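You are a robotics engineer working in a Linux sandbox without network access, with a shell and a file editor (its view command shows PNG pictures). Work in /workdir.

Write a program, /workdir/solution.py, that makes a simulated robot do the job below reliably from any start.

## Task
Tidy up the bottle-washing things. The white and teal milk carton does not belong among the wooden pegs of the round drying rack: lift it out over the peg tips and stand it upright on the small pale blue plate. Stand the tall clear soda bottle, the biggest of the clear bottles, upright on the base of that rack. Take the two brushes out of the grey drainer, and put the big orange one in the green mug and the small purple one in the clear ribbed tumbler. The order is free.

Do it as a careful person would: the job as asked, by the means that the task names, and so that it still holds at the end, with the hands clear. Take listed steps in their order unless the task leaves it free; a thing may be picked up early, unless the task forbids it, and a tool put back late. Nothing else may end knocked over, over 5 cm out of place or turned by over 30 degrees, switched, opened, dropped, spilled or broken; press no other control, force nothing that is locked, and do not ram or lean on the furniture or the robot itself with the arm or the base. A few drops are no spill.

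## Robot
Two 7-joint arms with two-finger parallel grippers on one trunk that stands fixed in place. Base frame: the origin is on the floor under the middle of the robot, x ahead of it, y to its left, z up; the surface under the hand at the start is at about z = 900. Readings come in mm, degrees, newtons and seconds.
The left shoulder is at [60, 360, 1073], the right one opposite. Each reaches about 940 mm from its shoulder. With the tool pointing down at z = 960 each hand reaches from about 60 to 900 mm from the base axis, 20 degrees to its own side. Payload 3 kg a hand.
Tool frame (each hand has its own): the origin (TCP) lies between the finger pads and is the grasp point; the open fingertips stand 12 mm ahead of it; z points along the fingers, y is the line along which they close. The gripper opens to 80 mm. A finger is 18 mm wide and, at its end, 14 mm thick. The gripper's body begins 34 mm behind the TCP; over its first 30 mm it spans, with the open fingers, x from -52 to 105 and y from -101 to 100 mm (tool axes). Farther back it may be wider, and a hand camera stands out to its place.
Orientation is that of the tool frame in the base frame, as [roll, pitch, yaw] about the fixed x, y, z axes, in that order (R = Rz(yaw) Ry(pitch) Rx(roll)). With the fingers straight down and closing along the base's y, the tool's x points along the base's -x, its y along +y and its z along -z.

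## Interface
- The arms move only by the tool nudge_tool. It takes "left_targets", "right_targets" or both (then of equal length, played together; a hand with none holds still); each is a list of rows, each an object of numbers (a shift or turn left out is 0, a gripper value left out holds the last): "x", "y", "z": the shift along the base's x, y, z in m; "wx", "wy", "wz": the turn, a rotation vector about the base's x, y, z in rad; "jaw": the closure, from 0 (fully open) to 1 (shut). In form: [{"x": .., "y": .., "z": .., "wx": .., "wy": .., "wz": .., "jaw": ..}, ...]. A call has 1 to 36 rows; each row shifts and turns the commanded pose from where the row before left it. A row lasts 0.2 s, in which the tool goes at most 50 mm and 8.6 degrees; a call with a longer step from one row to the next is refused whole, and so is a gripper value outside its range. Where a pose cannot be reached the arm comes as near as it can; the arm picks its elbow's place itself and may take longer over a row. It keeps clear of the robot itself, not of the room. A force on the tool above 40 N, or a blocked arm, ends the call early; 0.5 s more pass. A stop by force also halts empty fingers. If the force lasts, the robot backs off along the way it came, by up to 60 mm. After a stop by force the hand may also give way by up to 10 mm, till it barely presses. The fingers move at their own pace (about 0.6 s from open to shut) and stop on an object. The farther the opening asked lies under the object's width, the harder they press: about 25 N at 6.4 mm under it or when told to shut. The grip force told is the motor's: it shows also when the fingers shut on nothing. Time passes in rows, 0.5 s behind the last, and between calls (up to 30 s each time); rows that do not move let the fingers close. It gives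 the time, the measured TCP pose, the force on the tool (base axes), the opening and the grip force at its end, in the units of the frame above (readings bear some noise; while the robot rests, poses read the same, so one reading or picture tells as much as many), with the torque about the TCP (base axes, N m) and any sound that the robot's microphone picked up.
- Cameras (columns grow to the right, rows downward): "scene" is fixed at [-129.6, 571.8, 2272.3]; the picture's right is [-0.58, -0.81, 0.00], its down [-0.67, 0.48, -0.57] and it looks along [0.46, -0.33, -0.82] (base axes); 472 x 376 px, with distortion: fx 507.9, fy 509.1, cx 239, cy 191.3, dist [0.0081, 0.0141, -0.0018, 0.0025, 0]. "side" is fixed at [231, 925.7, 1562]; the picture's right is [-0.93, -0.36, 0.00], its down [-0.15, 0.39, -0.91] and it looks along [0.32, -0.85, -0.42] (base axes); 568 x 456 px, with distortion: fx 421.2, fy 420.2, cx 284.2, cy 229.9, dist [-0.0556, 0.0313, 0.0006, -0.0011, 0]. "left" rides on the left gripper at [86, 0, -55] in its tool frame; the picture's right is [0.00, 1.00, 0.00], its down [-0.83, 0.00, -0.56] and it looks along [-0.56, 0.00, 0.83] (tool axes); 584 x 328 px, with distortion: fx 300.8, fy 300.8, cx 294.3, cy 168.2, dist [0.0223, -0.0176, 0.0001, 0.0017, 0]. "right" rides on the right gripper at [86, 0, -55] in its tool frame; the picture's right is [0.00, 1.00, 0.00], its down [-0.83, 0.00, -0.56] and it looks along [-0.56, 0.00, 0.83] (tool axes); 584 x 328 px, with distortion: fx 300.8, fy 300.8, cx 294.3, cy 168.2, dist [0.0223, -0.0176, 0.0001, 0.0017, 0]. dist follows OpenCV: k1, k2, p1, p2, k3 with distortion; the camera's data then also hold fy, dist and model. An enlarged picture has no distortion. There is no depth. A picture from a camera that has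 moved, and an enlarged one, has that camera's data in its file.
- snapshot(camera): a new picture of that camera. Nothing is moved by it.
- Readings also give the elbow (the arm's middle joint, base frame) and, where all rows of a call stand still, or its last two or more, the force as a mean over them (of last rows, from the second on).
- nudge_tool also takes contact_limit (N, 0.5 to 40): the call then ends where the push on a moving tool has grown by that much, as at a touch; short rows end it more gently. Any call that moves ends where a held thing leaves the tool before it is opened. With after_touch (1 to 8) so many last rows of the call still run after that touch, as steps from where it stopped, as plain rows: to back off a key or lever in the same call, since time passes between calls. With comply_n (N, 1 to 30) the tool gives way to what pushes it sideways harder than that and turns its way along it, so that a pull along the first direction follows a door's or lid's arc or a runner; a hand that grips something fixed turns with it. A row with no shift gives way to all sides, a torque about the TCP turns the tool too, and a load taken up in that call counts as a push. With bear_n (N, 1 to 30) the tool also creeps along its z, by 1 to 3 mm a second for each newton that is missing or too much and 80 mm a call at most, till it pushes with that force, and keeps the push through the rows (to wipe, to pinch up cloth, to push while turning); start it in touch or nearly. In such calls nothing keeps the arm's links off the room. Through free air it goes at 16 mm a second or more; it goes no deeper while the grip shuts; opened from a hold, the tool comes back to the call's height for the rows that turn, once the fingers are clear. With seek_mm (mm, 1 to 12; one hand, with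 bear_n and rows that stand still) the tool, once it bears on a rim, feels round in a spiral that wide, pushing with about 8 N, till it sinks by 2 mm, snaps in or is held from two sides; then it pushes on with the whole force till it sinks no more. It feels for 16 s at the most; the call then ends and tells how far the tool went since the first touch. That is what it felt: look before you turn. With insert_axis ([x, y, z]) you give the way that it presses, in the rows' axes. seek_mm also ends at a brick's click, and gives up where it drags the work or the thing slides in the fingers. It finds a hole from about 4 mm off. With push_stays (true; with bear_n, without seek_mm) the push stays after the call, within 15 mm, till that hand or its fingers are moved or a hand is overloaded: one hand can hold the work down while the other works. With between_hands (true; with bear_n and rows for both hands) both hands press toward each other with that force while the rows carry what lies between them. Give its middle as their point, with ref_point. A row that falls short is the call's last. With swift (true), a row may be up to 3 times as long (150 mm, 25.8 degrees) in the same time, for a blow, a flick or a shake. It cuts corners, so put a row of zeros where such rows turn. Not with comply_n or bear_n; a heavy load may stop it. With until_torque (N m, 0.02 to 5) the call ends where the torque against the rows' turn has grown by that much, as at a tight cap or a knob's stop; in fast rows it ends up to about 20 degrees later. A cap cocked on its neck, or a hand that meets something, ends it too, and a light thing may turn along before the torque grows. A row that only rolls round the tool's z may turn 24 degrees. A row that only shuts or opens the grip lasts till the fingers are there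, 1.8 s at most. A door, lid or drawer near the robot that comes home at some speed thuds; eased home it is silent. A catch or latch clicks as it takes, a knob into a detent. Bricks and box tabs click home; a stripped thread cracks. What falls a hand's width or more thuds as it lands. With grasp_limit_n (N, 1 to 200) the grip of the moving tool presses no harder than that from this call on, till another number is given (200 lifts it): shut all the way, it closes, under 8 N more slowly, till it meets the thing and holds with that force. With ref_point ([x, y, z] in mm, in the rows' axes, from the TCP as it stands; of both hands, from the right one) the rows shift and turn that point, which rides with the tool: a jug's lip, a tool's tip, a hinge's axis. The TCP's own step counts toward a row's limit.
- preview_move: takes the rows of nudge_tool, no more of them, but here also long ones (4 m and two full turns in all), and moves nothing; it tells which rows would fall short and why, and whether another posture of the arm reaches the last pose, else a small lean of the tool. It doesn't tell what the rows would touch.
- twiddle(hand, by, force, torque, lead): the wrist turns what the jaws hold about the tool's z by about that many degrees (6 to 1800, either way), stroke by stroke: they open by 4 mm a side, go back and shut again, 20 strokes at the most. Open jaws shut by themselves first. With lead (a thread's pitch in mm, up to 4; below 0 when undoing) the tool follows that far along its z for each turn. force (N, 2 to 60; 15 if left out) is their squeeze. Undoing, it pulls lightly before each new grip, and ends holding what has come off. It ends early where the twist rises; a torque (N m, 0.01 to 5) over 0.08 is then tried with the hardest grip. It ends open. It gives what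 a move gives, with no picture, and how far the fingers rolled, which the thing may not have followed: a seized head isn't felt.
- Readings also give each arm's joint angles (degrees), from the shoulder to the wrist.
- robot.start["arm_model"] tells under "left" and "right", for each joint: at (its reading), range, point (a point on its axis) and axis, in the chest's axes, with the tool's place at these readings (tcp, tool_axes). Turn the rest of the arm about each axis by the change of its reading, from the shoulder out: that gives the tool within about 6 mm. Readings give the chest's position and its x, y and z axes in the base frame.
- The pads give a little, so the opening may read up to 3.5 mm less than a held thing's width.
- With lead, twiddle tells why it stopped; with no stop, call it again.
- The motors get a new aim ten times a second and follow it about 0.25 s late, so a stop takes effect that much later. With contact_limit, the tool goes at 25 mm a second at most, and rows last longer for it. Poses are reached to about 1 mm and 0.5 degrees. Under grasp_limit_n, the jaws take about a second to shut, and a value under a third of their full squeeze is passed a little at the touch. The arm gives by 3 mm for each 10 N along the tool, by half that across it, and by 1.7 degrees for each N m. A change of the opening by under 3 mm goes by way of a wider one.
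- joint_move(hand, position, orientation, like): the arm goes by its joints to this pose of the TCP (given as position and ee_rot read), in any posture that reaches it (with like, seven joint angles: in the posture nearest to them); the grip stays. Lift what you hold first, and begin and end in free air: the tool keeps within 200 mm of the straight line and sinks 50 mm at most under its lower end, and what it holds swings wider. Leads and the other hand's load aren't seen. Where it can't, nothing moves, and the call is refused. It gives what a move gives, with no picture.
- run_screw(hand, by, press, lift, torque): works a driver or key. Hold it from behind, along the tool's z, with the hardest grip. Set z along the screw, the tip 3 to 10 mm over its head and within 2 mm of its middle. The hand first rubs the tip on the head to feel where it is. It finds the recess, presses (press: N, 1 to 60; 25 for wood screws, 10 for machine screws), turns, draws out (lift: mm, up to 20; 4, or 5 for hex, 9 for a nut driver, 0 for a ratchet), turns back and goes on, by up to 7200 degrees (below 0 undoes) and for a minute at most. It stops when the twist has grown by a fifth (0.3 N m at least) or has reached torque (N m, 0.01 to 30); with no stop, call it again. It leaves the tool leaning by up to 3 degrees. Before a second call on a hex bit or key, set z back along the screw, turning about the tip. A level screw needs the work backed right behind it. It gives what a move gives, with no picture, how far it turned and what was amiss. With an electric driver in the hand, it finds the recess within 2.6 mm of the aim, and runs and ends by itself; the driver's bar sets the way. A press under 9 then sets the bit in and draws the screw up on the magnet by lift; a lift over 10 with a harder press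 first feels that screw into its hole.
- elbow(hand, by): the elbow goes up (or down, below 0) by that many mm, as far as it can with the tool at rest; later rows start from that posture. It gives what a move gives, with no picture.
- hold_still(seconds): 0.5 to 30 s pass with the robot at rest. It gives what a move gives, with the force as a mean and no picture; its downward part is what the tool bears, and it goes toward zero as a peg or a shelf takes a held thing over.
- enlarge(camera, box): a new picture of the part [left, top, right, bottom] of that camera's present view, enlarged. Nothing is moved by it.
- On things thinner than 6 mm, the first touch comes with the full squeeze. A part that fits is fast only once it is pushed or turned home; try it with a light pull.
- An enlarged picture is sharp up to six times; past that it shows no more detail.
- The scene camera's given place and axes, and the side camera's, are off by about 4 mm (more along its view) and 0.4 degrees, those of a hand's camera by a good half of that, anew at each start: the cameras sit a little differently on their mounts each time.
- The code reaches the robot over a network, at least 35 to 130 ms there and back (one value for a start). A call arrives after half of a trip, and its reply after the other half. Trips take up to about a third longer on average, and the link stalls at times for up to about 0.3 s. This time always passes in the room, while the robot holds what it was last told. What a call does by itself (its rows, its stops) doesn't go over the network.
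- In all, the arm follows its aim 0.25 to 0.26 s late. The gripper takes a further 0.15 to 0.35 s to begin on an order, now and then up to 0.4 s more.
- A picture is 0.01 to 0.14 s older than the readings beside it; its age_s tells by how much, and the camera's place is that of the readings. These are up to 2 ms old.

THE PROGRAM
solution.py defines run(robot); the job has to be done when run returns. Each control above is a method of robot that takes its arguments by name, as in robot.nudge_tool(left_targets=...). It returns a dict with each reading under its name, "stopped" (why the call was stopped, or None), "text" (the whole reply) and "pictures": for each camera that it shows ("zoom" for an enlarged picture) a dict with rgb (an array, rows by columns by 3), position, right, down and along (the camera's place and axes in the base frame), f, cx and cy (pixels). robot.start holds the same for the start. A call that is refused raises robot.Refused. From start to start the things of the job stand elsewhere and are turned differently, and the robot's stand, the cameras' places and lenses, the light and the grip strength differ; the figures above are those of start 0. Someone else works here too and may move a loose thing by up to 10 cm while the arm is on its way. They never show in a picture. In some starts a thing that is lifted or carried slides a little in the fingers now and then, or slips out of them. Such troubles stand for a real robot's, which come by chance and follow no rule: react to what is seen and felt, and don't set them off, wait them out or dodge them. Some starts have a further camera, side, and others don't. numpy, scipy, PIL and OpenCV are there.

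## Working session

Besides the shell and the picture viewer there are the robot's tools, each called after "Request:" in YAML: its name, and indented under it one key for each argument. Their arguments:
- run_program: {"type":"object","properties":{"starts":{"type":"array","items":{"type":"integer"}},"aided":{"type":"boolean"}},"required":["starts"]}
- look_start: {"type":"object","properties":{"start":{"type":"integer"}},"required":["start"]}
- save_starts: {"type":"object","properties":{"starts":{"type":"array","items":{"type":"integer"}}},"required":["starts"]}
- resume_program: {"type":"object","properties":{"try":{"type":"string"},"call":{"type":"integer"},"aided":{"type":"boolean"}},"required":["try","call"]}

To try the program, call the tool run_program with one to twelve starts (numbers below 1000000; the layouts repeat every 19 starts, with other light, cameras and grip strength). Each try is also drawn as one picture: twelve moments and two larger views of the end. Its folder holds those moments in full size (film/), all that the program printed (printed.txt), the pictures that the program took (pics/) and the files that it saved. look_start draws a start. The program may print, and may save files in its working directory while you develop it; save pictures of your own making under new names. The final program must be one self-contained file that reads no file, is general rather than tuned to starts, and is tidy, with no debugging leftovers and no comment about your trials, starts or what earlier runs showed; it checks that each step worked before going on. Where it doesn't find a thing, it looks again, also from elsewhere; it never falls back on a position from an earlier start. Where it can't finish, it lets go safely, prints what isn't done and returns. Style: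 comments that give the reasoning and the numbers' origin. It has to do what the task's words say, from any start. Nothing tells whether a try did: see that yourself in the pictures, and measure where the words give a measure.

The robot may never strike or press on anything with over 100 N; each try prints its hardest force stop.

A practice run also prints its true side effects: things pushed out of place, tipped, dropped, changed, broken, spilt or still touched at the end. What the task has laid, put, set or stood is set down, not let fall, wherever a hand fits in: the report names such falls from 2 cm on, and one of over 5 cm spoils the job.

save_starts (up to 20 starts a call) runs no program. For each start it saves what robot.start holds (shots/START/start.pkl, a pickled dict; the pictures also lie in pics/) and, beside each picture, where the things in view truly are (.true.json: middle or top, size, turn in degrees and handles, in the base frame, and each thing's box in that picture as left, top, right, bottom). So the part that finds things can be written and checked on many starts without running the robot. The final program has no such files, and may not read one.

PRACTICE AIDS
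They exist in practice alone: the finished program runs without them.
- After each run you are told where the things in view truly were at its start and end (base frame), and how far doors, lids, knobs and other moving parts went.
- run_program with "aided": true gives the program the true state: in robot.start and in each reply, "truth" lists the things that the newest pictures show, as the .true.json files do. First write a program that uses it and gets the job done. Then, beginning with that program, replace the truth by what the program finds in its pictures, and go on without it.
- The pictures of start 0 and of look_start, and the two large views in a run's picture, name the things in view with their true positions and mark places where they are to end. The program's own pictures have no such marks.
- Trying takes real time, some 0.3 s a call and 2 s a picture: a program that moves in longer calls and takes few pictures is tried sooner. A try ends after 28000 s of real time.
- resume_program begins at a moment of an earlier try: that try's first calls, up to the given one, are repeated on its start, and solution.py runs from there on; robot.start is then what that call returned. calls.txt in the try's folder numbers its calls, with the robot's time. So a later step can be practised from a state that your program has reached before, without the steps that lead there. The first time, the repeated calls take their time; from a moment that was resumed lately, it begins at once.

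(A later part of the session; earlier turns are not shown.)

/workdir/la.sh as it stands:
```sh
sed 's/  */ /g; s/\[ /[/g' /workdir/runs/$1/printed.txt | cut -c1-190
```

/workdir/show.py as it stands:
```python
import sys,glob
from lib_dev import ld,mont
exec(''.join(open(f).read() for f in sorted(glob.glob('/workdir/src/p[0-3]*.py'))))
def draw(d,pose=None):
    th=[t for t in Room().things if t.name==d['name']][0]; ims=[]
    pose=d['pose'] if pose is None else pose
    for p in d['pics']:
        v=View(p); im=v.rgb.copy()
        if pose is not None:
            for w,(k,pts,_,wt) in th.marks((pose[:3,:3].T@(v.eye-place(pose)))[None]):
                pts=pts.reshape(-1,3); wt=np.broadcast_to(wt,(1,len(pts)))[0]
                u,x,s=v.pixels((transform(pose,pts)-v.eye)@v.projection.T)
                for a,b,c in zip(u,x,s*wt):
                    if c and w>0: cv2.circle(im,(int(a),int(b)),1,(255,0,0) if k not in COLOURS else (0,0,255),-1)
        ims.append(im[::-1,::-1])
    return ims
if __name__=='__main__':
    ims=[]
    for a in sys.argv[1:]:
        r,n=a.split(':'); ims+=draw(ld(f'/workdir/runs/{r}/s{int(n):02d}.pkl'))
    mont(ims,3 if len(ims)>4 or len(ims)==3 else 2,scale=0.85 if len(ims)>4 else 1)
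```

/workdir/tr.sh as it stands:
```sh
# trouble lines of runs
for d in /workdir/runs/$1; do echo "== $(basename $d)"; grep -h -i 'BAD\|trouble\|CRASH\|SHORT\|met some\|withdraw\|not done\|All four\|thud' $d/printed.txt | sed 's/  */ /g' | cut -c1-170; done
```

Request:
run_program:
  starts: [101,102,103,104,105,106,107,108,109,110,111,112]
  aided: true

```text
start 101: the program ran to its end; ended at 421 s after 302 calls; force stops 0; side effects: none; picture: runs/015_start101/film.png
truly, at the start (base frame, mm): milk carton middle [550.0, -150.0, 1017.0], turned -37.0 degrees; dessert plate middle [420.0, 156.0, 909.0], turned 74.0 degrees; soda bottle middle [385.0, -477.0, 1012.0], turned -127.0 degrees; bottle drying rack middle [550.0, -150.0, 1000.0], turned -90.0 degrees; bottle brush middle [834.0, 375.0, 1020.0], turned -90.0 degrees; green plastic mug middle [842.0, -38.0, 959.0], turned 90.0 degrees; teat brush middle [814.0, 390.0, 990.0], turned -90.0 degrees; ribbed tumbler middle [776.0, 90.0, 968.0], turned -47.0 degrees; blue baby bottle teat middle [630.0, -395.0, 1061.0], turned -90.0 degrees; pink baby bottle teat middle [625.0, -485.0, 1061.0], turned -90.0 degrees; blue baby bottle middle [630.0, -395.0, 975.0], turned -90.0 degrees
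truly, at the end (base frame, mm): milk carton middle [416.0, 154.0, 1000.0], turned 50.0 degrees; dessert plate middle [416.0, 154.0, 909.0], turned 75.0 degrees; soda bottle middle [549.0, -149.0, 1034.0], turned -86.0 degrees; bottle drying rack middle [550.0, -150.0, 1000.0], turned -90.0 degrees; bottle brush middle [810.0, -66.0, 1015.0], turned -84.0 degrees; green plastic mug middle [842.0, -38.0, 959.0], turned 90.0 degrees; teat brush middle [776.0, 102.0, 986.0], turned -63.0 degrees; ribbed tumbler middle [776.0, 90.0, 968.0], turned -47.0 degrees; pink baby bottle teat middle [625.0, -485.0, 1061.0], turned -90.0 degrees; blue baby bottle teat middle [630.0, -395.0, 1061.0], turned -90.0 degrees
truly, parts that move: dish soap bottle pump slides from 0 (shut) to 14 (open) mm: -0 at the start, -0 to -0 on the way, -0 at the end; bottle warmer dial turns from 0 (shut) to 110 (open) degrees: 0 at the start, 0 to 0 on the way, 0 at the end; kitchen tap spout turns from 0 (shut) to 75 (open) degrees: 0 at the start, 0 to 0 on the way, 0 at the end; kitchen tap lever turns from 0 (shut) to 28 (open) degrees: -0 at the start, -0 to -0 on the way, -0 at the end; steam steriliser lid turns from 0 (shut) to 88 (open) degrees: -0 at the start, -0 to -0 on the way, -0 at the end; steam steriliser start button slides from 0 (shut) to 3 (open) mm: -0 at the start, -0 to -0 on the way, -0 at the end

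start 102: the program ran to its end; ended at 424 s after 301 calls; force stops 0; side effects: none; picture: runs/015_start102/film.png
truly, at the start (base frame, mm): milk carton middle [550.0, -150.0, 1017.0], turned -37.0 degrees; dessert plate middle [479.0, 140.0, 909.0], turned -98.0 degrees; soda bottle middle [341.0, -397.0, 1012.0], turned 21.0 degrees; bottle drying rack middle [550.0, -150.0, 1000.0], turned -90.0 degrees; bottle brush middle [834.0, 375.0, 1020.0], turned -90.0 degrees; green plastic mug middle [842.0, -37.0, 959.0], turned 90.0 degrees; teat brush middle [814.0, 390.0, 990.0], turned -90.0 degrees; ribbed tumbler middle [890.0, 27.0, 968.0], turned -90.0 degrees
truly, at the end (base frame, mm): milk carton middle [481.0, 137.0, 1002.0], turned -29.0 degrees; dessert plate middle [478.0, 140.0, 909.0], turned -98.0 degrees; soda bottle middle [543.0, -148.0, 1034.0], turned 41.0 degrees; bottle drying rack middle [546.0, -149.0, 1000.0], turned -92.0 degrees; bottle brush middle [815.0, -72.0, 1014.0], turned -104.0 degrees; green plastic mug middle [842.0, -37.0, 959.0], turned 90.0 degrees; teat brush middle [885.0, 36.0, 987.0], turned -86.0 degrees; ribbed tumbler middle [890.0, 27.0, 968.0], turned -90.0 degrees; pink baby bottle teat middle [625.0, -485.0, 1061.0], turned -90.0 degrees; blue baby bottle teat middle [630.0, -395.0, 1061.0], turned -90.0 degrees
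truly, parts that move: dish soap bottle pump slides from 0 (shut) to 14 (open) mm: -0 at the start, -0 to -0 on the way, -0 at the end; bottle warmer dial turns from 0 (shut) to 110 (open) degrees: 0 at the start, 0 to 0 on the way, 0 at the end; kitchen tap spout turns from 0 (shut) to 75 (open) degrees: 0 at the start, 0 to 0 on the way, 0 at the end; kitchen tap lever turns from 0 (shut) to 28 (open) degrees: -0 at the start, -0 to -0 on the way, -0 at the end; steam steriliser lid turns from 0 (shut) to 88 (open) degrees: -0 at the start, -0 to -0 on the way, -0 at the end

start 103: the program ran to its end; ended at 441 s after 304 calls; force stops 0; side effects: none; picture: runs/015_start103/film.png
truly, at the start (base frame, mm): milk carton middle [550.0, -150.0, 1017.0], turned -37.0 degrees; dessert plate middle [402.0, 71.0, 909.0], turned -77.0 degrees; soda bottle middle [343.0, -473.0, 1012.0], turned 52.0 degrees; bottle drying rack middle [550.0, -150.0, 1000.0], turned -90.0 degrees; bottle brush middle [834.0, 375.0, 1020.0], turned -90.0 degrees; green plastic mug middle [842.0, -38.0, 959.0], turned 90.0 degrees; teat brush middle [814.0, 390.0, 990.0], turned -90.0 degrees; ribbed tumbler middle [890.0, 27.0, 968.0], turned -90.0 degrees; blue baby bottle teat middle [630.0, -395.0, 1061.0], turned -90.0 degrees
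truly, at the end (base frame, mm): milk carton middle [404.0, 70.0, 1000.0], turned 47.0 degrees; dessert plate middle [403.0, 71.0, 909.0], turned -77.0 degrees; soda bottle middle [545.0, -152.0, 1034.0], turned 93.0 degrees; bottle drying rack middle [549.0, -153.0, 1000.0], turned -91.0 degrees; bottle brush middle [814.0, -72.0, 1014.0], turned -104.0 degrees; green plastic mug middle [842.0, -37.0, 959.0], turned 90.0 degrees; teat brush middle [881.0, 35.0, 987.0], turned -96.0 degrees; ribbed tumbler middle [890.0, 27.0, 968.0], turned -90.0 degrees; pink baby bottle teat middle [625.0, -485.0, 1061.0], turned -90.0 degrees; blue baby bottle teat middle [630.0, -395.0, 1061.0], turned -90.0 degrees
truly, parts that move: dish soap bottle pump slides from 0 (shut) to 14 (open) mm: -0 at the start, -0 to -0 on the way, -0 at the end; bottle warmer dial turns from 0 (shut) to 110 (open) degrees: 0 at the start, 0 to 0 on the way, 0 at the end; kitchen tap spout turns from 0 (shut) to 75 (open) degrees: 0 at the start, 0 to 0 on the way, 0 at the end; kitchen tap lever turns from 0 (shut) to 28 (open) degrees: -0 at the start, -0 to -0 on the way, -0 at the end; steam steriliser lid turns from 0 (shut) to 88 (open) degrees: -0 at the start, -0 to -0 on the way, -0 at the end; steam steriliser start button slides from 0 (shut) to 3 (open) mm: -0 at the start, -0 to -0 on the way, -0 at the end

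start 104: the program ran to its end; ended at 435 s after 300 calls; force stops 0; side effects: none; picture: runs/015_start104/film.png
truly, at the start (base frame, mm): milk carton middle [600.0, -150.0, 1017.0], turned -37.0 degrees; dessert plate middle [515.0, 205.0, 909.0], turned 61.0 degrees; soda bottle middle [495.0, -454.0, 1012.0], turned 137.0 degrees; bottle drying rack middle [600.0, -150.0, 1000.0], turned -90.0 degrees; bottle brush middle [884.0, 375.0, 1020.0], turned -90.0 degrees; green plastic mug middle [892.0, -38.0, 959.0], turned 90.0 degrees; teat brush middle [864.0, 390.0, 990.0], turned -90.0 degrees; ribbed tumbler middle [778.0, -43.0, 968.0], turned 168.0 degrees
truly, at the end (base frame, mm): milk carton middle [516.0, 204.0, 1000.0], turned 49.0 degrees; dessert plate middle [515.0, 205.0, 909.0], turned 61.0 degrees; soda bottle middle [599.0, -149.0, 1034.0], turned 174.0 degrees; bottle drying rack middle [600.0, -150.0, 1000.0], turned -90.0 degrees; bottle brush middle [860.0, -58.0, 1014.0], turned -102.0 degrees; green plastic mug middle [892.0, -38.0, 959.0], turned 90.0 degrees; teat brush middle [772.0, -32.0, 987.0], turned -91.0 degrees; ribbed tumbler middle [778.0, -43.0, 968.0], turned 168.0 degrees
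truly, parts that move: dish soap bottle pump slides from 0 (shut) to 14 (open) mm: -0 at the start, -0 to -0 on the way, -0 at the end; bottle warmer dial turns from 0 (shut) to 110 (open) degrees: 0 at the start, 0 to 0 on the way, 0 at the end; kitchen tap spout turns from 0 (shut) to 75 (open) degrees: 0 at the start, 0 to 0 on the way, 0 at the end; kitchen tap lever turns from 0 (shut) to 28 (open) degrees: -0 at the start, -0 to -0 on the way, -0 at the end; steam steriliser lid turns from 0 (shut) to 88 (open) degrees: -0 at the start, -0 to -0 on the way, -0 at the end

start 105: the program ran to its end; ended at 434 s after 303 calls; force stops 0; side effects: none; picture: runs/015_start105/film.png
truly, at the start (base frame, mm): milk carton middle [600.0, -100.0, 1017.0], turned -37.0 degrees; dessert plate middle [530.0, 123.0, 909.0], turned -161.0 degrees; soda bottle middle [330.0, -441.0, 1012.0], turned 31.0 degrees; bottle drying rack middle [600.0, -100.0, 1000.0], turned -90.0 degrees; bottle brush middle [884.0, 425.0, 1020.0], turned -90.0 degrees; green plastic mug middle [892.0, 12.0, 959.0], turned 90.0 degrees; teat brush middle [864.0, 440.0, 990.0], turned -90.0 degrees; ribbed tumbler middle [751.0, 26.0, 968.0], turned -164.0 degrees; blue baby bottle teat middle [680.0, -345.0, 1061.0], turned -90.0 degrees
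truly, at the end (base frame, mm): milk carton middle [527.0, 122.0, 1002.0], turned 49.0 degrees; dessert plate middle [530.0, 124.0, 909.0], turned -161.0 degrees; soda bottle middle [598.0, -98.0, 1034.0], turned 69.0 degrees; bottle drying rack middle [600.0, -101.0, 1000.0], turned -90.0 degrees; bottle brush middle [865.0, -23.0, 1014.0], turned -130.0 degrees; green plastic mug middle [892.0, 12.0, 959.0], turned 90.0 degrees; teat brush middle [748.0, 38.0, 987.0], turned -72.0 degrees; ribbed tumbler middle [751.0, 26.0, 968.0], turned -164.0 degrees
truly, parts that move: dish soap bottle pump slides from 0 (shut) to 14 (open) mm: -0 at the start, -0 to -0 on the way, -0 at the end; bottle warmer dial turns from 0 (shut) to 110 (open) degrees: 0 at the start, 0 to 0 on the way, 0 at the end; kitchen tap spout turns from 0 (shut) to 75 (open) degrees: 0 at the start, 0 to 0 on the way, 0 at the end; kitchen tap lever turns from 0 (shut) to 28 (open) degrees: -0 at the start, -0 to -0 on the way, -0 at the end; steam steriliser lid turns from 0 (shut) to 88 (open) degrees: -0 at the start, -0 to -0 on the way, -0 at the end

start 106: the program ran to its end; ended at 573 s after 391 calls; force stops 0; side effects: yellow cloth was pushed out of place; picture: runs/015_start106/film.png
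truly, at the start (base frame, mm): milk carton middle [500.0, -200.0, 1017.0], turned -37.0 degrees; dessert plate middle [402.0, 158.0, 909.0], turned -76.0 degrees; soda bottle middle [263.0, -452.0, 1012.0], turned -47.0 degrees; bottle drying rack middle [500.0, -200.0, 1000.0], turned -90.0 degrees; bottle brush middle [784.0, 325.0, 1020.0], turned -90.0 degrees; green plastic mug middle [792.0, -88.0, 959.0], turned 90.0 degrees; teat brush middle [764.0, 340.0, 990.0], turned -90.0 degrees; ribbed tumbler middle [840.0, -23.0, 968.0], turned -90.0 degrees
truly, at the end (base frame, mm): milk carton middle [401.0, 159.0, 1000.0], turned 58.0 degrees; dessert plate middle [401.0, 159.0, 909.0], turned -78.0 degrees; soda bottle middle [500.0, -201.0, 1034.0], turned 3.0 degrees; bottle drying rack middle [500.0, -202.0, 1000.0], turned -91.0 degrees; bottle brush middle [776.0, -134.0, 1014.0], turned 150.0 degrees; green plastic mug middle [792.0, -87.0, 959.0], turned 90.0 degrees; teat brush middle [828.0, -15.0, 987.0], turned -32.0 degrees; ribbed tumbler middle [840.0, -23.0, 968.0], turned -90.0 degrees; blue baby bottle teat middle [580.0, -445.0, 1061.0], turned -90.0 degrees; pink baby bottle teat middle [575.0, -535.0, 1061.0], turned -90.0 degrees
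truly, parts that move: dish soap bottle pump slides from 0 (shut) to 14 (open) mm: -0 at the start, -0 to -0 on the way, -0 at the end; bottle warmer dial turns from 0 (shut) to 110 (open) degrees: 0 at the start, 0 to 0 on the way, 0 at the end; kitchen tap spout turns from 0 (shut) to 75 (open) degrees: 0 at the start, 0 to 0 on the way, 0 at the end; kitchen tap lever turns from 0 (shut) to 28 (open) degrees: -0 at the start, -0 to -0 on the way, -0 at the end; steam steriliser lid turns from 0 (shut) to 88 (open) degrees: -0 at the start, -0 to -0 on the way, -0 at the end; steam steriliser start button slides from 0 (shut) to 3 (open) mm: -0 at the start, -0 to -0 on the way, -0 at the end

start 107: the program ran to its end; ended at 418 s after 302 calls; force stops 0; side effects: none; picture: runs/015_start107/film.png
truly, at the start (base frame, mm): milk carton middle [500.0, -150.0, 1017.0], turned -37.0 degrees; dessert plate middle [426.0, 114.0, 909.0], turned -102.0 degrees; soda bottle middle [300.0, -297.0, 1012.0], turned -85.0 degrees; bottle drying rack middle [500.0, -150.0, 1000.0], turned -90.0 degrees; bottle brush middle [784.0, 375.0, 1020.0], turned -90.0 degrees; green plastic mug middle [792.0, -37.0, 959.0], turned 90.0 degrees; teat brush middle [764.0, 390.0, 990.0], turned -90.0 degrees; ribbed tumbler middle [670.0, 6.0, 968.0], turned -166.0 degrees; blue baby bottle teat middle [580.0, -395.0, 1061.0], turned -90.0 degrees
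truly, at the end (base frame, mm): milk carton middle [424.0, 113.0, 1002.0], turned 51.0 degrees; dessert plate middle [426.0, 115.0, 909.0], turned -102.0 degrees; soda bottle middle [498.0, -154.0, 1034.0], turned -57.0 degrees; bottle drying rack middle [500.0, -150.0, 1000.0], turned -90.0 degrees; bottle brush middle [780.0, -86.0, 1014.0], turned -134.0 degrees; green plastic mug middle [792.0, -37.0, 959.0], turned 90.0 degrees; teat brush middle [664.0, -3.0, 986.0], turned -92.0 degrees; ribbed tumbler middle [670.0, 6.0, 968.0], turned -166.0 degrees; pink baby bottle teat middle [575.0, -485.0, 1061.0], turned -90.0 degrees; blue baby bottle teat middle [580.0, -395.0, 1061.0], turned -90.0 degrees
truly, parts that move: dish soap bottle pump slides from 0 (shut) to 14 (open) mm: -0 at the start, -0 to -0 on the way, -0 at the end; kitchen tap spout turns from 0 (shut) to 75 (open) degrees: 0 at the start, 0 to 0 on the way, 0 at the end; kitchen tap lever turns from 0 (shut) to 28 (open) degrees: -0 at the start, -0 to -0 on the way, -0 at the end; bottle warmer dial turns from 0 (shut) to 110 (open) degrees: 0 at the start, 0 to 0 on the way, 0 at the end; steam steriliser lid turns from 0 (shut) to 88 (open) degrees: -0 at the start, -0 to -0 on the way, -0 at the end

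start 108: the program ran to its end; ended at 653 s after 456 calls; force stops 0; side effects: none; picture: runs/015_start108/film.png
truly, at the start (base frame, mm): milk carton middle [600.0, -200.0, 1017.0], turned -37.0 degrees; dessert plate middle [463.0, 43.0, 909.0], turned 63.0 degrees; soda bottle middle [469.0, -373.0, 1012.0], turned -133.0 degrees; bottle drying rack middle [600.0, -200.0, 1000.0], turned -90.0 degrees; bottle brush middle [884.0, 325.0, 1020.0], turned -90.0 degrees; green plastic mug middle [892.0, -88.0, 959.0], turned 90.0 degrees; teat brush middle [864.0, 340.0, 990.0], turned -90.0 degrees; ribbed tumbler middle [827.0, 28.0, 968.0], turned -89.0 degrees
truly, at the end (base frame, mm): milk carton middle [457.0, 44.0, 1003.0], turned -125.0 degrees; dessert plate middle [463.0, 43.0, 909.0], turned 64.0 degrees; soda bottle middle [594.0, -201.0, 1034.0], turned -143.0 degrees; bottle drying rack middle [596.0, -203.0, 1000.0], turned -91.0 degrees; bottle brush middle [859.0, -110.0, 1015.0], turned -82.0 degrees; green plastic mug middle [892.0, -88.0, 959.0], turned 90.0 degrees; teat brush middle [828.0, 37.0, 986.0], turned -85.0 degrees; ribbed tumbler middle [827.0, 28.0, 968.0], turned -89.0 degrees
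truly, parts that move: dish soap bottle pump slides from 0 (shut) to 14 (open) mm: -0 at the start, -0 to -0 on the way, -0 at the end; bottle warmer dial turns from 0 (shut) to 110 (open) degrees: 0 at the start, 0 to 0 on the way, 0 at the end; kitchen tap spout turns from 0 (shut) to 75 (open) degrees: 0 at the start, 0 to 0 on the way, 0 at the end; kitchen tap lever turns from 0 (shut) to 28 (open) degrees: -0 at the start, -0 to -0 on the way, -0 at the end

start 109: the program ran to its end; ended at 438 s after 302 calls; force stops 0; side effects: none; picture: runs/015_start109/film.png
truly, at the start (base frame, mm): milk carton middle [550.0, -150.0, 1017.0], turned -37.0 degrees; dessert plate middle [450.0, 139.0, 909.0], turned -12.0 degrees; soda bottle middle [429.0, -404.0, 1012.0], turned -23.0 degrees; bottle drying rack middle [550.0, -150.0, 1000.0], turned -90.0 degrees; bottle brush middle [834.0, 375.0, 1020.0], turned -90.0 degrees; green plastic mug middle [842.0, -37.0, 959.0], turned 90.0 degrees; teat brush middle [814.0, 390.0, 990.0], turned -90.0 degrees; ribbed tumbler middle [890.0, 27.0, 968.0], turned -90.0 degrees; blue baby bottle teat middle [630.0, -395.0, 1061.0], turned -90.0 degrees
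truly, at the end (base frame, mm): milk carton middle [449.0, 138.0, 1000.0], turned 47.0 degrees; dessert plate middle [449.0, 137.0, 909.0], turned -13.0 degrees; soda bottle middle [548.0, -149.0, 1034.0], turned -4.0 degrees; bottle drying rack middle [550.0, -150.0, 1000.0], turned -90.0 degrees; bottle brush middle [813.0, -69.0, 1014.0], turned -89.0 degrees; green plastic mug middle [842.0, -37.0, 959.0], turned 90.0 degrees; teat brush middle [881.0, 36.0, 987.0], turned -88.0 degrees; ribbed tumbler middle [890.0, 27.0, 968.0], turned -90.0 degrees; pink baby bottle teat middle [625.0, -485.0, 1061.0], turned -90.0 degrees; blue baby bottle teat middle [630.0, -395.0, 1061.0], turned -90.0 degrees
truly, parts that move: dish soap bottle pump slides from 0 (shut) to 14 (open) mm: -0 at the start, -0 to -0 on the way, -0 at the end; bottle warmer dial turns from 0 (shut) to 110 (open) degrees: 0 at the start, 0 to 0 on the way, 0 at the end; kitchen tap spout turns from 0 (shut) to 75 (open) degrees: 0 at the start, 0 to 0 on the way, 0 at the end; kitchen tap lever turns from 0 (shut) to 28 (open) degrees: -0 at the start, -0 to -0 on the way, -0 at the end; steam steriliser lid turns from 0 (shut) to 88 (open) degrees: -0 at the start, -0 to -0 on the way, -0 at the end

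start 110: the program ran to its end; ended at 436 s after 303 calls; force stops 0; side effects: none; picture: runs/015_start110/film.png
truly, at the start (base frame, mm): milk carton middle [550.0, -150.0, 1017.0], turned -37.0 degrees; dessert plate middle [455.0, 118.0, 909.0], turned 180.0 degrees; soda bottle middle [425.0, -527.0, 1012.0], turned -12.0 degrees; bottle drying rack middle [550.0, -150.0, 1000.0], turned -90.0 degrees; bottle brush middle [834.0, 375.0, 1020.0], turned -90.0 degrees; green plastic mug middle [842.0, -38.0, 959.0], turned 90.0 degrees; teat brush middle [814.0, 390.0, 990.0], turned -90.0 degrees; ribbed tumbler middle [727.0, -18.0, 968.0], turned 21.0 degrees; blue baby bottle teat middle [630.0, -395.0, 1061.0], turned -90.0 degrees; pink baby bottle teat middle [625.0, -485.0, 1061.0], turned -90.0 degrees; blue baby bottle middle [630.0, -395.0, 975.0], turned -90.0 degrees
truly, at the end (base frame, mm): milk carton middle [453.0, 117.0, 1002.0], turned 50.0 degrees; dessert plate middle [455.0, 119.0, 909.0], turned 180.0 degrees; soda bottle middle [548.0, -151.0, 1034.0], turned 38.0 degrees; bottle drying rack middle [550.0, -152.0, 1000.0], turned -90.0 degrees; bottle brush middle [815.0, -73.0, 1014.0], turned -138.0 degrees; green plastic mug middle [842.0, -37.0, 959.0], turned 90.0 degrees; teat brush middle [716.0, -22.0, 986.0], turned -122.0 degrees; ribbed tumbler middle [727.0, -18.0, 968.0], turned 21.0 degrees; pink baby bottle teat middle [625.0, -485.0, 1061.0], turned -90.0 degrees; blue baby bottle teat middle [630.0, -395.0, 1061.0], turned -90.0 degrees
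truly, parts that move: dish soap bottle pump slides from 0 (shut) to 14 (open) mm: -0 at the start, -0 to -0 on the way, -0 at the end; bottle warmer dial turns from 0 (shut) to 110 (open) degrees: 0 at the start, 0 to 0 on the way, 0 at the end; kitchen tap spout turns from 0 (shut) to 75 (open) degrees: 0 at the start, 0 to 0 on the way, 0 at the end; kitchen tap lever turns from 0 (shut) to 28 (open) degrees: -0 at the start, -0 to -0 on the way, -0 at the end; steam steriliser lid turns from 0 (shut) to 88 (open) degrees: -0 at the start, -0 to -0 on the way, -0 at the end; steam steriliser start button slides from 0 (shut) to 3 (open) mm: -0 at the start, -0 to -0 on the way, -0 at the end

start 111: the program ran to its end; ended at 431 s after 300 calls; force stops 0; side effects: none; picture: runs/015_start111/film.png
truly, at the start (base frame, mm): milk carton middle [600.0, -100.0, 1017.0], turned -37.0 degrees; dessert plate middle [518.0, 272.0, 909.0], turned 11.0 degrees; soda bottle middle [386.0, -433.0, 1012.0], turned 149.0 degrees; bottle drying rack middle [600.0, -100.0, 1000.0], turned -90.0 degrees; bottle brush middle [884.0, 425.0, 1020.0], turned -90.0 degrees; green plastic mug middle [892.0, 12.0, 959.0], turned 90.0 degrees; teat brush middle [864.0, 440.0, 990.0], turned -90.0 degrees; ribbed tumbler middle [940.0, 77.0, 968.0], turned -90.0 degrees; blue baby bottle teat middle [680.0, -345.0, 1061.0], turned -90.0 degrees
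truly, at the end (base frame, mm): milk carton middle [519.0, 272.0, 1000.0], turned -5.0 degrees; dessert plate middle [519.0, 272.0, 909.0], turned 11.0 degrees; soda bottle middle [598.0, -96.0, 1034.0], turned -170.0 degrees; bottle drying rack middle [600.0, -100.0, 1000.0], turned -90.0 degrees; bottle brush middle [864.0, -21.0, 1014.0], turned -101.0 degrees; green plastic mug middle [892.0, 12.0, 959.0], turned 90.0 degrees; teat brush middle [932.0, 87.0, 987.0], turned -89.0 degrees; ribbed tumbler middle [940.0, 77.0, 968.0], turned -90.0 degrees
truly, parts that move: dish soap bottle pump slides from 0 (shut) to 14 (open) mm: -0 at the start, -0 to -0 on the way, -0 at the end; bottle warmer dial turns from 0 (shut) to 110 (open) degrees: 0 at the start, 0 to 0 on the way, 0 at the end; kitchen tap spout turns from 0 (shut) to 75 (open) degrees: 0 at the start, 0 to 0 on the way, 0 at the end; kitchen tap lever turns from 0 (shut) to 28 (open) degrees: -0 at the start, -0 to -0 on the way, -0 at the end; steam steriliser lid turns from 0 (shut) to 88 (open) degrees: -0 at the start, -0 to -0 on the way, -0 at the end; steam steriliser start button slides from 0 (shut) to 3 (open) mm: -0 at the start, -0 to -0 on the way, -0 at the end

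start 112: the program ran to its end; ended at 438 s after 302 calls; force stops 0; side effects: none; picture: runs/015_start112/film.png
truly, at the start (base frame, mm): milk carton middle [500.0, -100.0, 1017.0], turned -37.0 degrees; dessert plate middle [411.0, 121.0, 909.0], turned -109.0 degrees; soda bottle middle [391.0, -300.0, 1012.0], turned 128.0 degrees; bottle drying rack middle [500.0, -100.0, 1000.0], turned -90.0 degrees; bottle brush middle [784.0, 425.0, 1020.0], turned -90.0 degrees; green plastic mug middle [792.0, 13.0, 959.0], turned 90.0 degrees; teat brush middle [764.0, 440.0, 990.0], turned -90.0 degrees; ribbed tumbler middle [684.0, 88.0, 968.0], turned -66.0 degrees
truly, at the end (base frame, mm): milk carton middle [409.0, 119.0, 1002.0], turned 50.0 degrees; dessert plate middle [411.0, 122.0, 909.0], turned -109.0 degrees; soda bottle middle [497.0, -97.0, 1034.0], turned 147.0 degrees; bottle drying rack middle [501.0, -98.0, 1000.0], turned -91.0 degrees; bottle brush middle [776.0, -34.0, 1014.0], turned -87.0 degrees; green plastic mug middle [792.0, 13.0, 959.0], turned 90.0 degrees; teat brush middle [690.0, 99.0, 987.0], turned -82.0 degrees; ribbed tumbler middle [684.0, 88.0, 968.0], turned -66.0 degrees; pink baby bottle teat middle [575.0, -435.0, 1061.0], turned -90.0 degrees; blue baby bottle teat middle [580.0, -345.0, 1061.0], turned -90.0 degrees; steam steriliser lid middle [684.0, -620.0, 1152.0], turned to -0.0 degrees (shut 0.0, open 88.0)
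truly, parts that move: steam steriliser lid turns from 0 (shut) to 88 (open) degrees: -0 at the start, -0 to -0 on the way, -0 at the end; dish soap bottle pump slides from 0 (shut) to 14 (open) mm: -0 at the start, -0 to -0 on the way, -0 at the end; bottle warmer dial turns from 0 (shut) to 110 (open) degrees: 0 at the start, 0 to 0 on the way, 0 at the end; kitchen tap spout turns from 0 (shut) to 75 (open) degrees: 0 at the start, 0 to 0 on the way, 0 at the end; kitchen tap lever turns from 0 (shut) to 28 (open) degrees: -0 at the start, -0 to -0 on the way, -0 at the end
```

```bash
cd /workdir && sh tr.sh '015_*' | grep -v 'look 10 orange\|All four'; sh la.sh 015_start106 | grep -B8 -A52 -m1 'Trouble' | cut -c1-130
```

```text
== 015_start101
 look 20 purple brush 0.66 err [12 1 3] tilt 17/18 1.3s BAD
== 015_start102
== 015_start103
== 015_start104
== 015_start105
== 015_start106
 49 n l t90 [ 676 10 1255] p38 h-60 F [0 0 0] w 0.0 q [ 27 4 2 107 17 18 -54] eft hand): the held thing left the tool; the comma thud
Trouble with the orange brush: the orange brush is not between the fingers.
 look 12 orange brush 0.00 none 0.0s BAD
 look 13 orange brush 0.00 none 0.0s BAD
Trouble with the purple brush: the purple brush is no longer where it was seen.
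== 015_start107
== 015_start108
 158 n r t256 [ 589 -197 1286] p89 h-39 F [0 1 0] w 0.0 q [ 4 0 12 85 0 93 56] ight hand): the held thing left the tool; the comm thud
Trouble with the milk carton: the milk carton is not between the fingers.
 look 24 milk carton 0.61 err [-5 17 0] tilt 0/0 0.9s BAD
Trouble with the milk carton: the fingers met something on the way to the milk carton.
 look 26 milk carton 0.60 err [-4 15 0] tilt 0/0 0.8s BAD
Trouble with the milk carton: the fingers met something on the way to the milk carton.
 look 28 milk carton 0.58 err [-4 15 0] tilt 0/0 0.9s BAD
Trouble with the milk carton: the milk carton is no longer where it was seen.
 look 30 milk carton 0.60 err [-4 15 0] tilt 0/0 0.9s BAD
 look 38 milk carton 0.59 err [-5 15 0] tilt 0/0 0.9s BAD
Trouble with the milk carton: the fingers met something on the way to the milk carton.
 look 40 milk carton 0.59 err [-4 15 0] tilt 0/0 1.1s BAD
Trouble with the milk carton: the fingers met something on the way to the milk carton.
 look 46 milk carton 0.65 err [ -3 -12 -3] tilt 0/5 0.9s BAD
== 015_start109
== 015_start110
== 015_start111
== 015_start112
 43 n l t76 [754 293 1130] p49 h-52 F [0 0 -1] w 80.1 q [15 9 -10 111 29 22 -85] 
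 44 n l t77 [757 286 1123] p49 h-52 F [0 0 0] w 80.1 q [16 10 -10 111 29 21 -85] 
 45 n l t80 [793 273 1077] p49 h-53 F [1 0 0] w 80.1 q [14 19 -7 105 34 18 -89] 
 46 n l t82 [793 273 1077] p49 h-53 F [0 0 0] w 17.3 q [14 19 -7 105 34 18 -89] 
 true bottle brush [787 326 1155] -88 37
 47 n l t85 [793 273 1212] p49 h-53 F [1 0 -1] w 17.2 q [16 13 -11 95 21 34 -76] 
 true bottle brush [543 187 922] -116 92
 49 n l t90 [676 10 1255] p38 h-60 F [0 0 0] w 0.0 q [27 4 2 107 17 18 -54] eft hand): the held thing left the tool; the comma thu
Trouble with the orange brush: the orange brush is not between the fingers.
 true bottle brush [545 192 917] -120 88
 51 n l t94 [348 431 1372] p89 h0 F [0 0 0] w 0.0 q [2 -37 -8 107 -5 109 -6] 
 52 n l t96 [349 431 1373] p89 h0 F [0 0 0] w 79.7 q [2 -37 -8 107 -5 110 -6] 
 54 n l t99 [514 96 1259] p69 h-35 F [0 1 0] w 79.7 q [18 -18 9 117 7 60 -10] 
 57 n r t102 [513 -316 1259] p69 h35 F [1 0 0] w 79.8 q [19 -30 -13 125 3 65 -30] 
 look 11 mug 0.69 err [6 -2 0] tilt 0/0 0.3s 
 60 n l t106 [448 340 1362] p69 h-12 F [0 0 1] w 79.7 q [6 -37 -3 116 1 80 -8] 
 63 n r t109 [526 -27 1295] p59 h47 F [0 0 1] w 79.8 q [30 -14 3 111 10 53 -18] 
 look 12 orange brush 0.00 none 0.0s BAD
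 66 n l t112 [503 266 1246] p59 h0 F [1 0 0] w 79.7 q [2 -36 8 137 0 48 11] 
 69 n r t114 [435 -127 1361] p58 h47 F [0 0 2] w 79.8 q [30 -34 -1 119 9 65 -20] 
 look 13 orange brush 0.00 none 0.0s BAD
 72 n l t118 [348 430 1371] p89 h0 F [0 1 0] w 79.7 q [0 -38 -7 108 -4 109 -7] 
 74 n r t121 [347 -430 1373] p89 h0 F [0 0 0] w 79.8 q [8 -38 -11 107 -7 110 -3] 
 76 n l t124 [270 201 1377] p83 h0 F [0 0 0] w 79.7 q [2 -40 15 105 13 119 19] 
 79 n r t126 [270 -266 1375] p83 h-5 F [-1 0 0] w 79.8 q [8 -43 5 109 6 119 20] 
 82 n r t129 [269 -454 1375] p83 h4 F [0 0 0] w 79.8 q [12 -46 -14 108 -12 122 -8] 
 85 n l t132 [468 169 1309] p74 h0 F [0 0 0] w 79.7 q [-1 -29 21 114 5 78 18] 
 88 n l t135 [446 382 1336] p75 h-9 F [0 0 0] w 79.7 q [-2 -35 -1 116 2 84 -14] 
 91 n r t138 [442 -154 1346] p76 h15 F [-1 0 0] w 79.8 q [18 -27 7 108 1 84 10] 
 guess 14 orange brush 0.55 err [7 -1 -5] tilt 89/87 3.2s 
 94 n l t144 [360 267 1265] p78 h-23 F [0 0 0] w 79.7 q [5 -50 6 135 7 84 -14] 
 97 n r t147 [395 -261 1294] p69 h59 F [0 0 0] w 79.8 q [30 -46 -13 130 3 79 -40] 
 look 15 orange brush 0.69 err [8 -2 -3] tilt 87/87 1.2s 
 100 n l t151 [350 429 1373] p89 h0 F [0 0 -1] w 79.7 q [-5 -36 -4 107 -2 109 -10] 
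 102 n r t155 [348 -429 1374] p89 h0 F [0 0 0] w 79.8 q [6 -38 -10 107 -6 110 -4] 
 104 n l t159 [641 142 982] p72 h-24 F [0 0 0] w 79.7 q [10 28 13 90 -9 79 0] 
 confirm orange brush 0.62 err [8 -2 -3] tilt 87/87 -> err [5 -1 -3] tilt 87/87
 106 n l t161 [641 142 982] p72 h-24 F [0 1 1] w 79.7 q [10 28 13 90 -9 79 0] 
 107 n l t162 [635 144 976] p72 h-24 F [0 1 1] w 79.7 q [10 27 13 92 -9 77 0] 
 108 n l t165 [622 154 921] p72 h-24 F [0 0 1] w 79.7 q [9 28 13 99 -9 69 0] eft hand): the force on the tool changed by as muc 
 109 n l t168 [622 154 920] p72 h-24 F [0 -1 3] w 17.9 q [9 28 13 99 -9 69 0] 
 true bottle brush [543 195 1062] -122 86
 110 n l t170 [622 154 1062] p72 h-24 F [-1 0 1] w 17.9 q [9 20 13 90 -7 86 -2] 
 true bottle brush [677 -95 1195] 172 25
 112 n l t179 [677 -134 1274] p34 h-48 F [0 0 0] w 17.9 q [21 20 20 85 -29 21 2] 
 true bottle brush [783 -128 1142] 169 23
 113 n l t181 [767 -162 1222] p24 h-53 F [1 0 -1] w 17.9 q [23 40 17 66 -35 9 0] 
 115 n r t185 [426 -532 1390] p59 h48 F [0 0 1] w 79.8 q [26 -39 -39 103 1 91 -57] 
 119 n r t188 [429 -138 1392] p68 h0 F [0 0 0] w 79.8 q [9 -29 17 104 0 84 26] 
 123 n r t192 [351 -431 1373] p89 h0 F [0 0 0] w 79.8 q [5 -37 -10 107 -6 110 -4] 
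 hold 16 orange brush 0.39 before err [2 -6 8] tilt 24/23 after err [4 -6 0] tilt 23/23 foot shift [5 -3 7]
 look 17 mug 0.59 err [0 -5 0] tilt 0/0 0.3s 
 true bottle brush [777 -129 1152] 170 24
 125 n l t195 [763 -163 1232] p25 h-53 F [0 0 0] w 17.8 q [23 40 17 65 -34 12 -1] 
 true bottle brush [776 -128 1021] 170 24
 126 n l t201 [763 -164 1101] p25 h-53 F [0 0 2] w 17.8 q [33 45 0 72 -40 -2 13] eft hand): the force on the tool changed by as mu
 true bottle brush [776 -134 1014] 150 32
 127 n l t203 [763 -163 1100] p25 h-53 F [0 1 0] w 80.3 q [33 45 0 72 -40 -2 13] 
 128 n l t205 [703 -122 1136] p25 h-53 F [0 -1 1] w 80.3 q [43 29 -15 93 -43 -10 21] 
 130 n l t210 [350 428 1372] p89 h0 F [0 -1 0] w 80.3 q [11 -38 -13 107 -8 110 -1] 
 132 n l t213 [511 96 1259] p69 h-35 F [0 1 0] w 80.3 q [28 -19 0 117 2 60 -7] 
```

View /workdir/runs/015_start106/film.png

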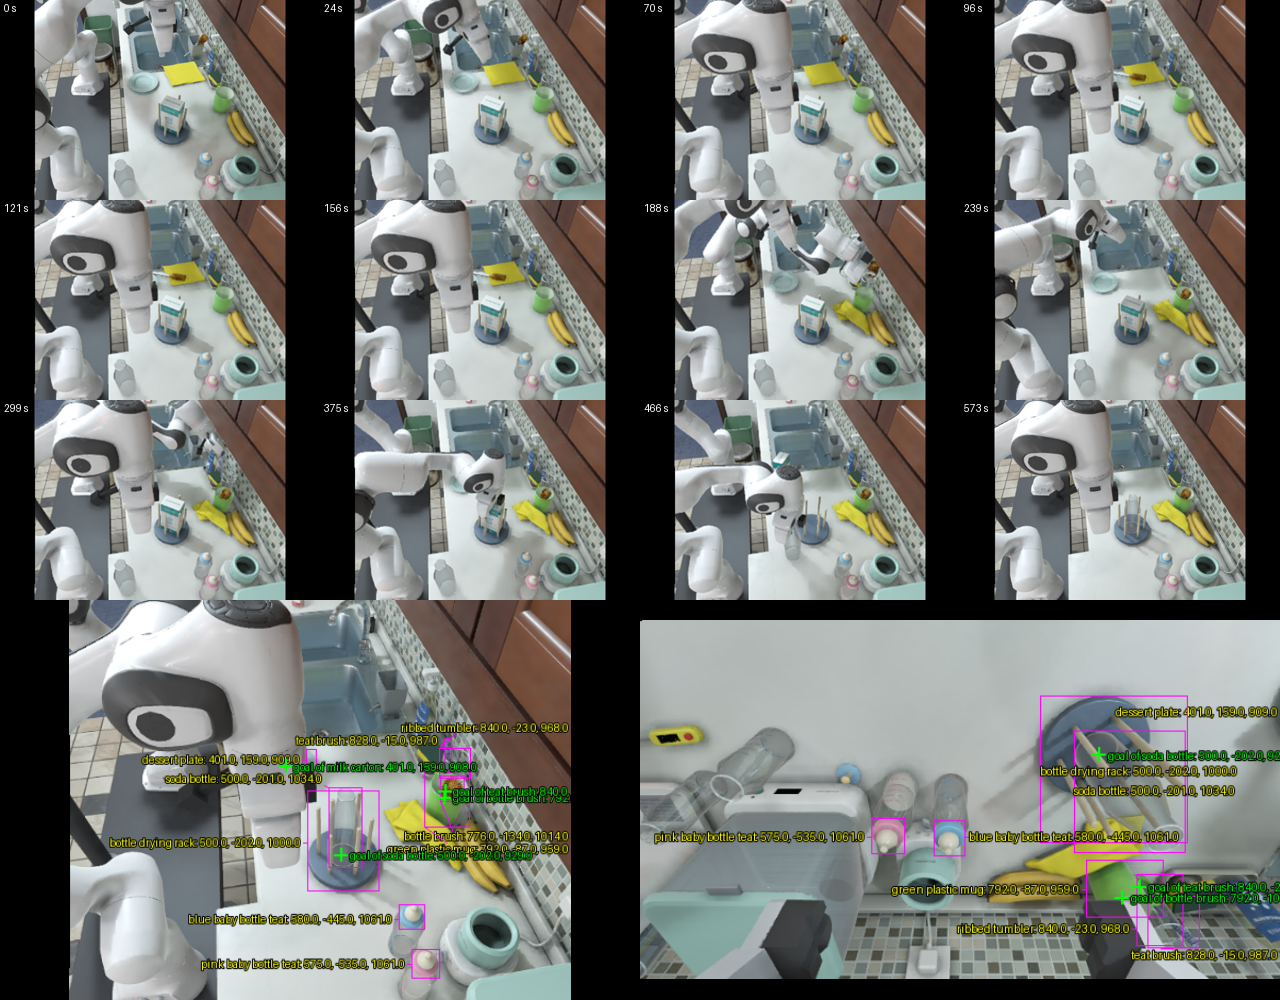

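```bash
cd /workdir && sh la.sh 015_start108 | grep -B6 -A300 -m1 'Trouble' | grep -v ' n l \|p89 h0\|look.*\(plate\|mug\|tumb\|brush\)' | grep -i 'true\|carton\|force\|w 6\|w 5' | cut -c1-140; python show.py 015_start108:24 015_start108:46
```

```text
 157 n r t252 [589 -196 1086] p89 h-39 F [0 2 2] w 60.3 q [4 0 12 115 0 63 56] 
 true milk carton [591 -206 1017] -39 0
Trouble with the milk carton: the milk carton is not between the fingers.
 look 24 milk carton 0.61 err [-5 17 0] tilt 0/0 0.9s BAD
 confirm milk carton 0.55 err [-5 17 0] tilt 0/0 -> err [-3 16 0] tilt 0/0
 183 n r t289 [588 -190 1124] p89 h44 F [0 0 1] w 73.7 q [15 0 2 111 0 69 -26] ght hand): the force on the tool changed by as muc 
Trouble with the milk carton: the fingers met something on the way to the milk carton.
 look 26 milk carton 0.60 err [-4 15 0] tilt 0/0 0.8s BAD
 confirm milk carton 0.47 err [-4 15 0] tilt 0/0 -> err [-3 15 0] tilt 0/0
 209 n r t323 [588 -191 1124] p89 h42 F [0 0 1] w 74.1 q [13 0 4 111 0 69 -24] ght hand): the force on the tool changed by as muc 
Trouble with the milk carton: the fingers met something on the way to the milk carton.
 look 28 milk carton 0.58 err [-4 15 0] tilt 0/0 0.9s BAD
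 confirm milk carton 0.55 err [-4 15 0] tilt 0/0 -> err [-4 15 0] tilt 0/0
Trouble with the milk carton: the milk carton is no longer where it was seen.
 look 30 milk carton 0.60 err [-4 15 0] tilt 0/0 0.9s BAD
 look 38 milk carton 0.59 err [-5 15 0] tilt 0/0 0.9s BAD
 confirm milk carton 0.45 err [-5 15 0] tilt 0/0 -> err [-3 15 0] tilt 0/0
 305 n r t440 [587 -191 1124] p89 h41 F [-1 1 0] w 73.9 q [21 0 -3 111 0 69 -24] ght hand): the force on the tool changed by as muc 
Trouble with the milk carton: the fingers met something on the way to the milk carton.
 look 40 milk carton 0.59 err [-4 15 0] tilt 0/0 1.1s BAD
 confirm milk carton 0.55 err [-4 15 0] tilt 0/0 -> err [-2 11 0] tilt 0/0
 331 n r t476 [569 -212 1127] p59 h42 F [0 0 1] w 74.3 q [30 -17 -16 137 16 33 -39] ght hand): the force on the tool changed by as muc 
Trouble with the milk carton: the fingers met something on the way to the milk carton.
 look 42 milk carton 0.56 err [-9 4 0] tilt 0/0 0.9s 
 confirm milk carton 0.56 err [-9 4 0] tilt 0/0 -> err [-2 2 0] tilt 0/0
 359 n r t516 [589 -204 1086] p89 h138 F [0 0 0] w 60.4 q [34 0 -17 116 0 63 -122] 
 true milk carton [591 -206 1216] -39 0
 360 n r t520 [589 -204 1285] p89 h138 F [0 0 -10] w 60.4 q [32 0 -16 86 0 93 -122] 
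 true milk carton [457 37 1037] -128 0
 362 n r t527 [457 39 1106] p89 h49 F [-1 0 -10] w 60.4 q [40 1 4 111 0 67 -4] 
 hold 43 milk carton 0.58 before err [1 2 0] tilt 0/0 after err [-1 -4 -6] tilt 3/0 foot shift [10 -3 6]
 true milk carton [456 47 1042] -128 2
 374 n r t541 [456 45 1111] p87 h51 F [0 0 -11] w 60.4 q [40 0 4 112 1 64 -5] 
 true milk carton [456 47 1007] -127 3
 375 n r t543 [455 45 1076] p87 h51 F [1 0 -10] w 60.4 q [40 1 5 116 0 59 -5] ght hand): the force on the tool changed by as muc 
 true milk carton [457 44 1003] -125 5
 look 46 milk carton 0.65 err [-3 -12 -3] tilt 0/5 0.9s BAD
 true soda bottle [469 -375 1027] -133 1
 true soda bottle [499 -334 1026] -133 1
 true soda bottle [499 -335 1234] -133 1
 true soda bottle [596 -208 1233] -143 1
 true soda bottle [593 -202 1241] -143 0
 true soda bottle [594 -200 1064] -143 0
 true soda bottle [593 -201 1035] -143 0
 436 n r t624 [590 -201 1133] p74 h-10 F [0 0 0] w 39.4 q [19 -8 0 122 -10 52 34] ght hand): the force on the tool changed by as muc 
```

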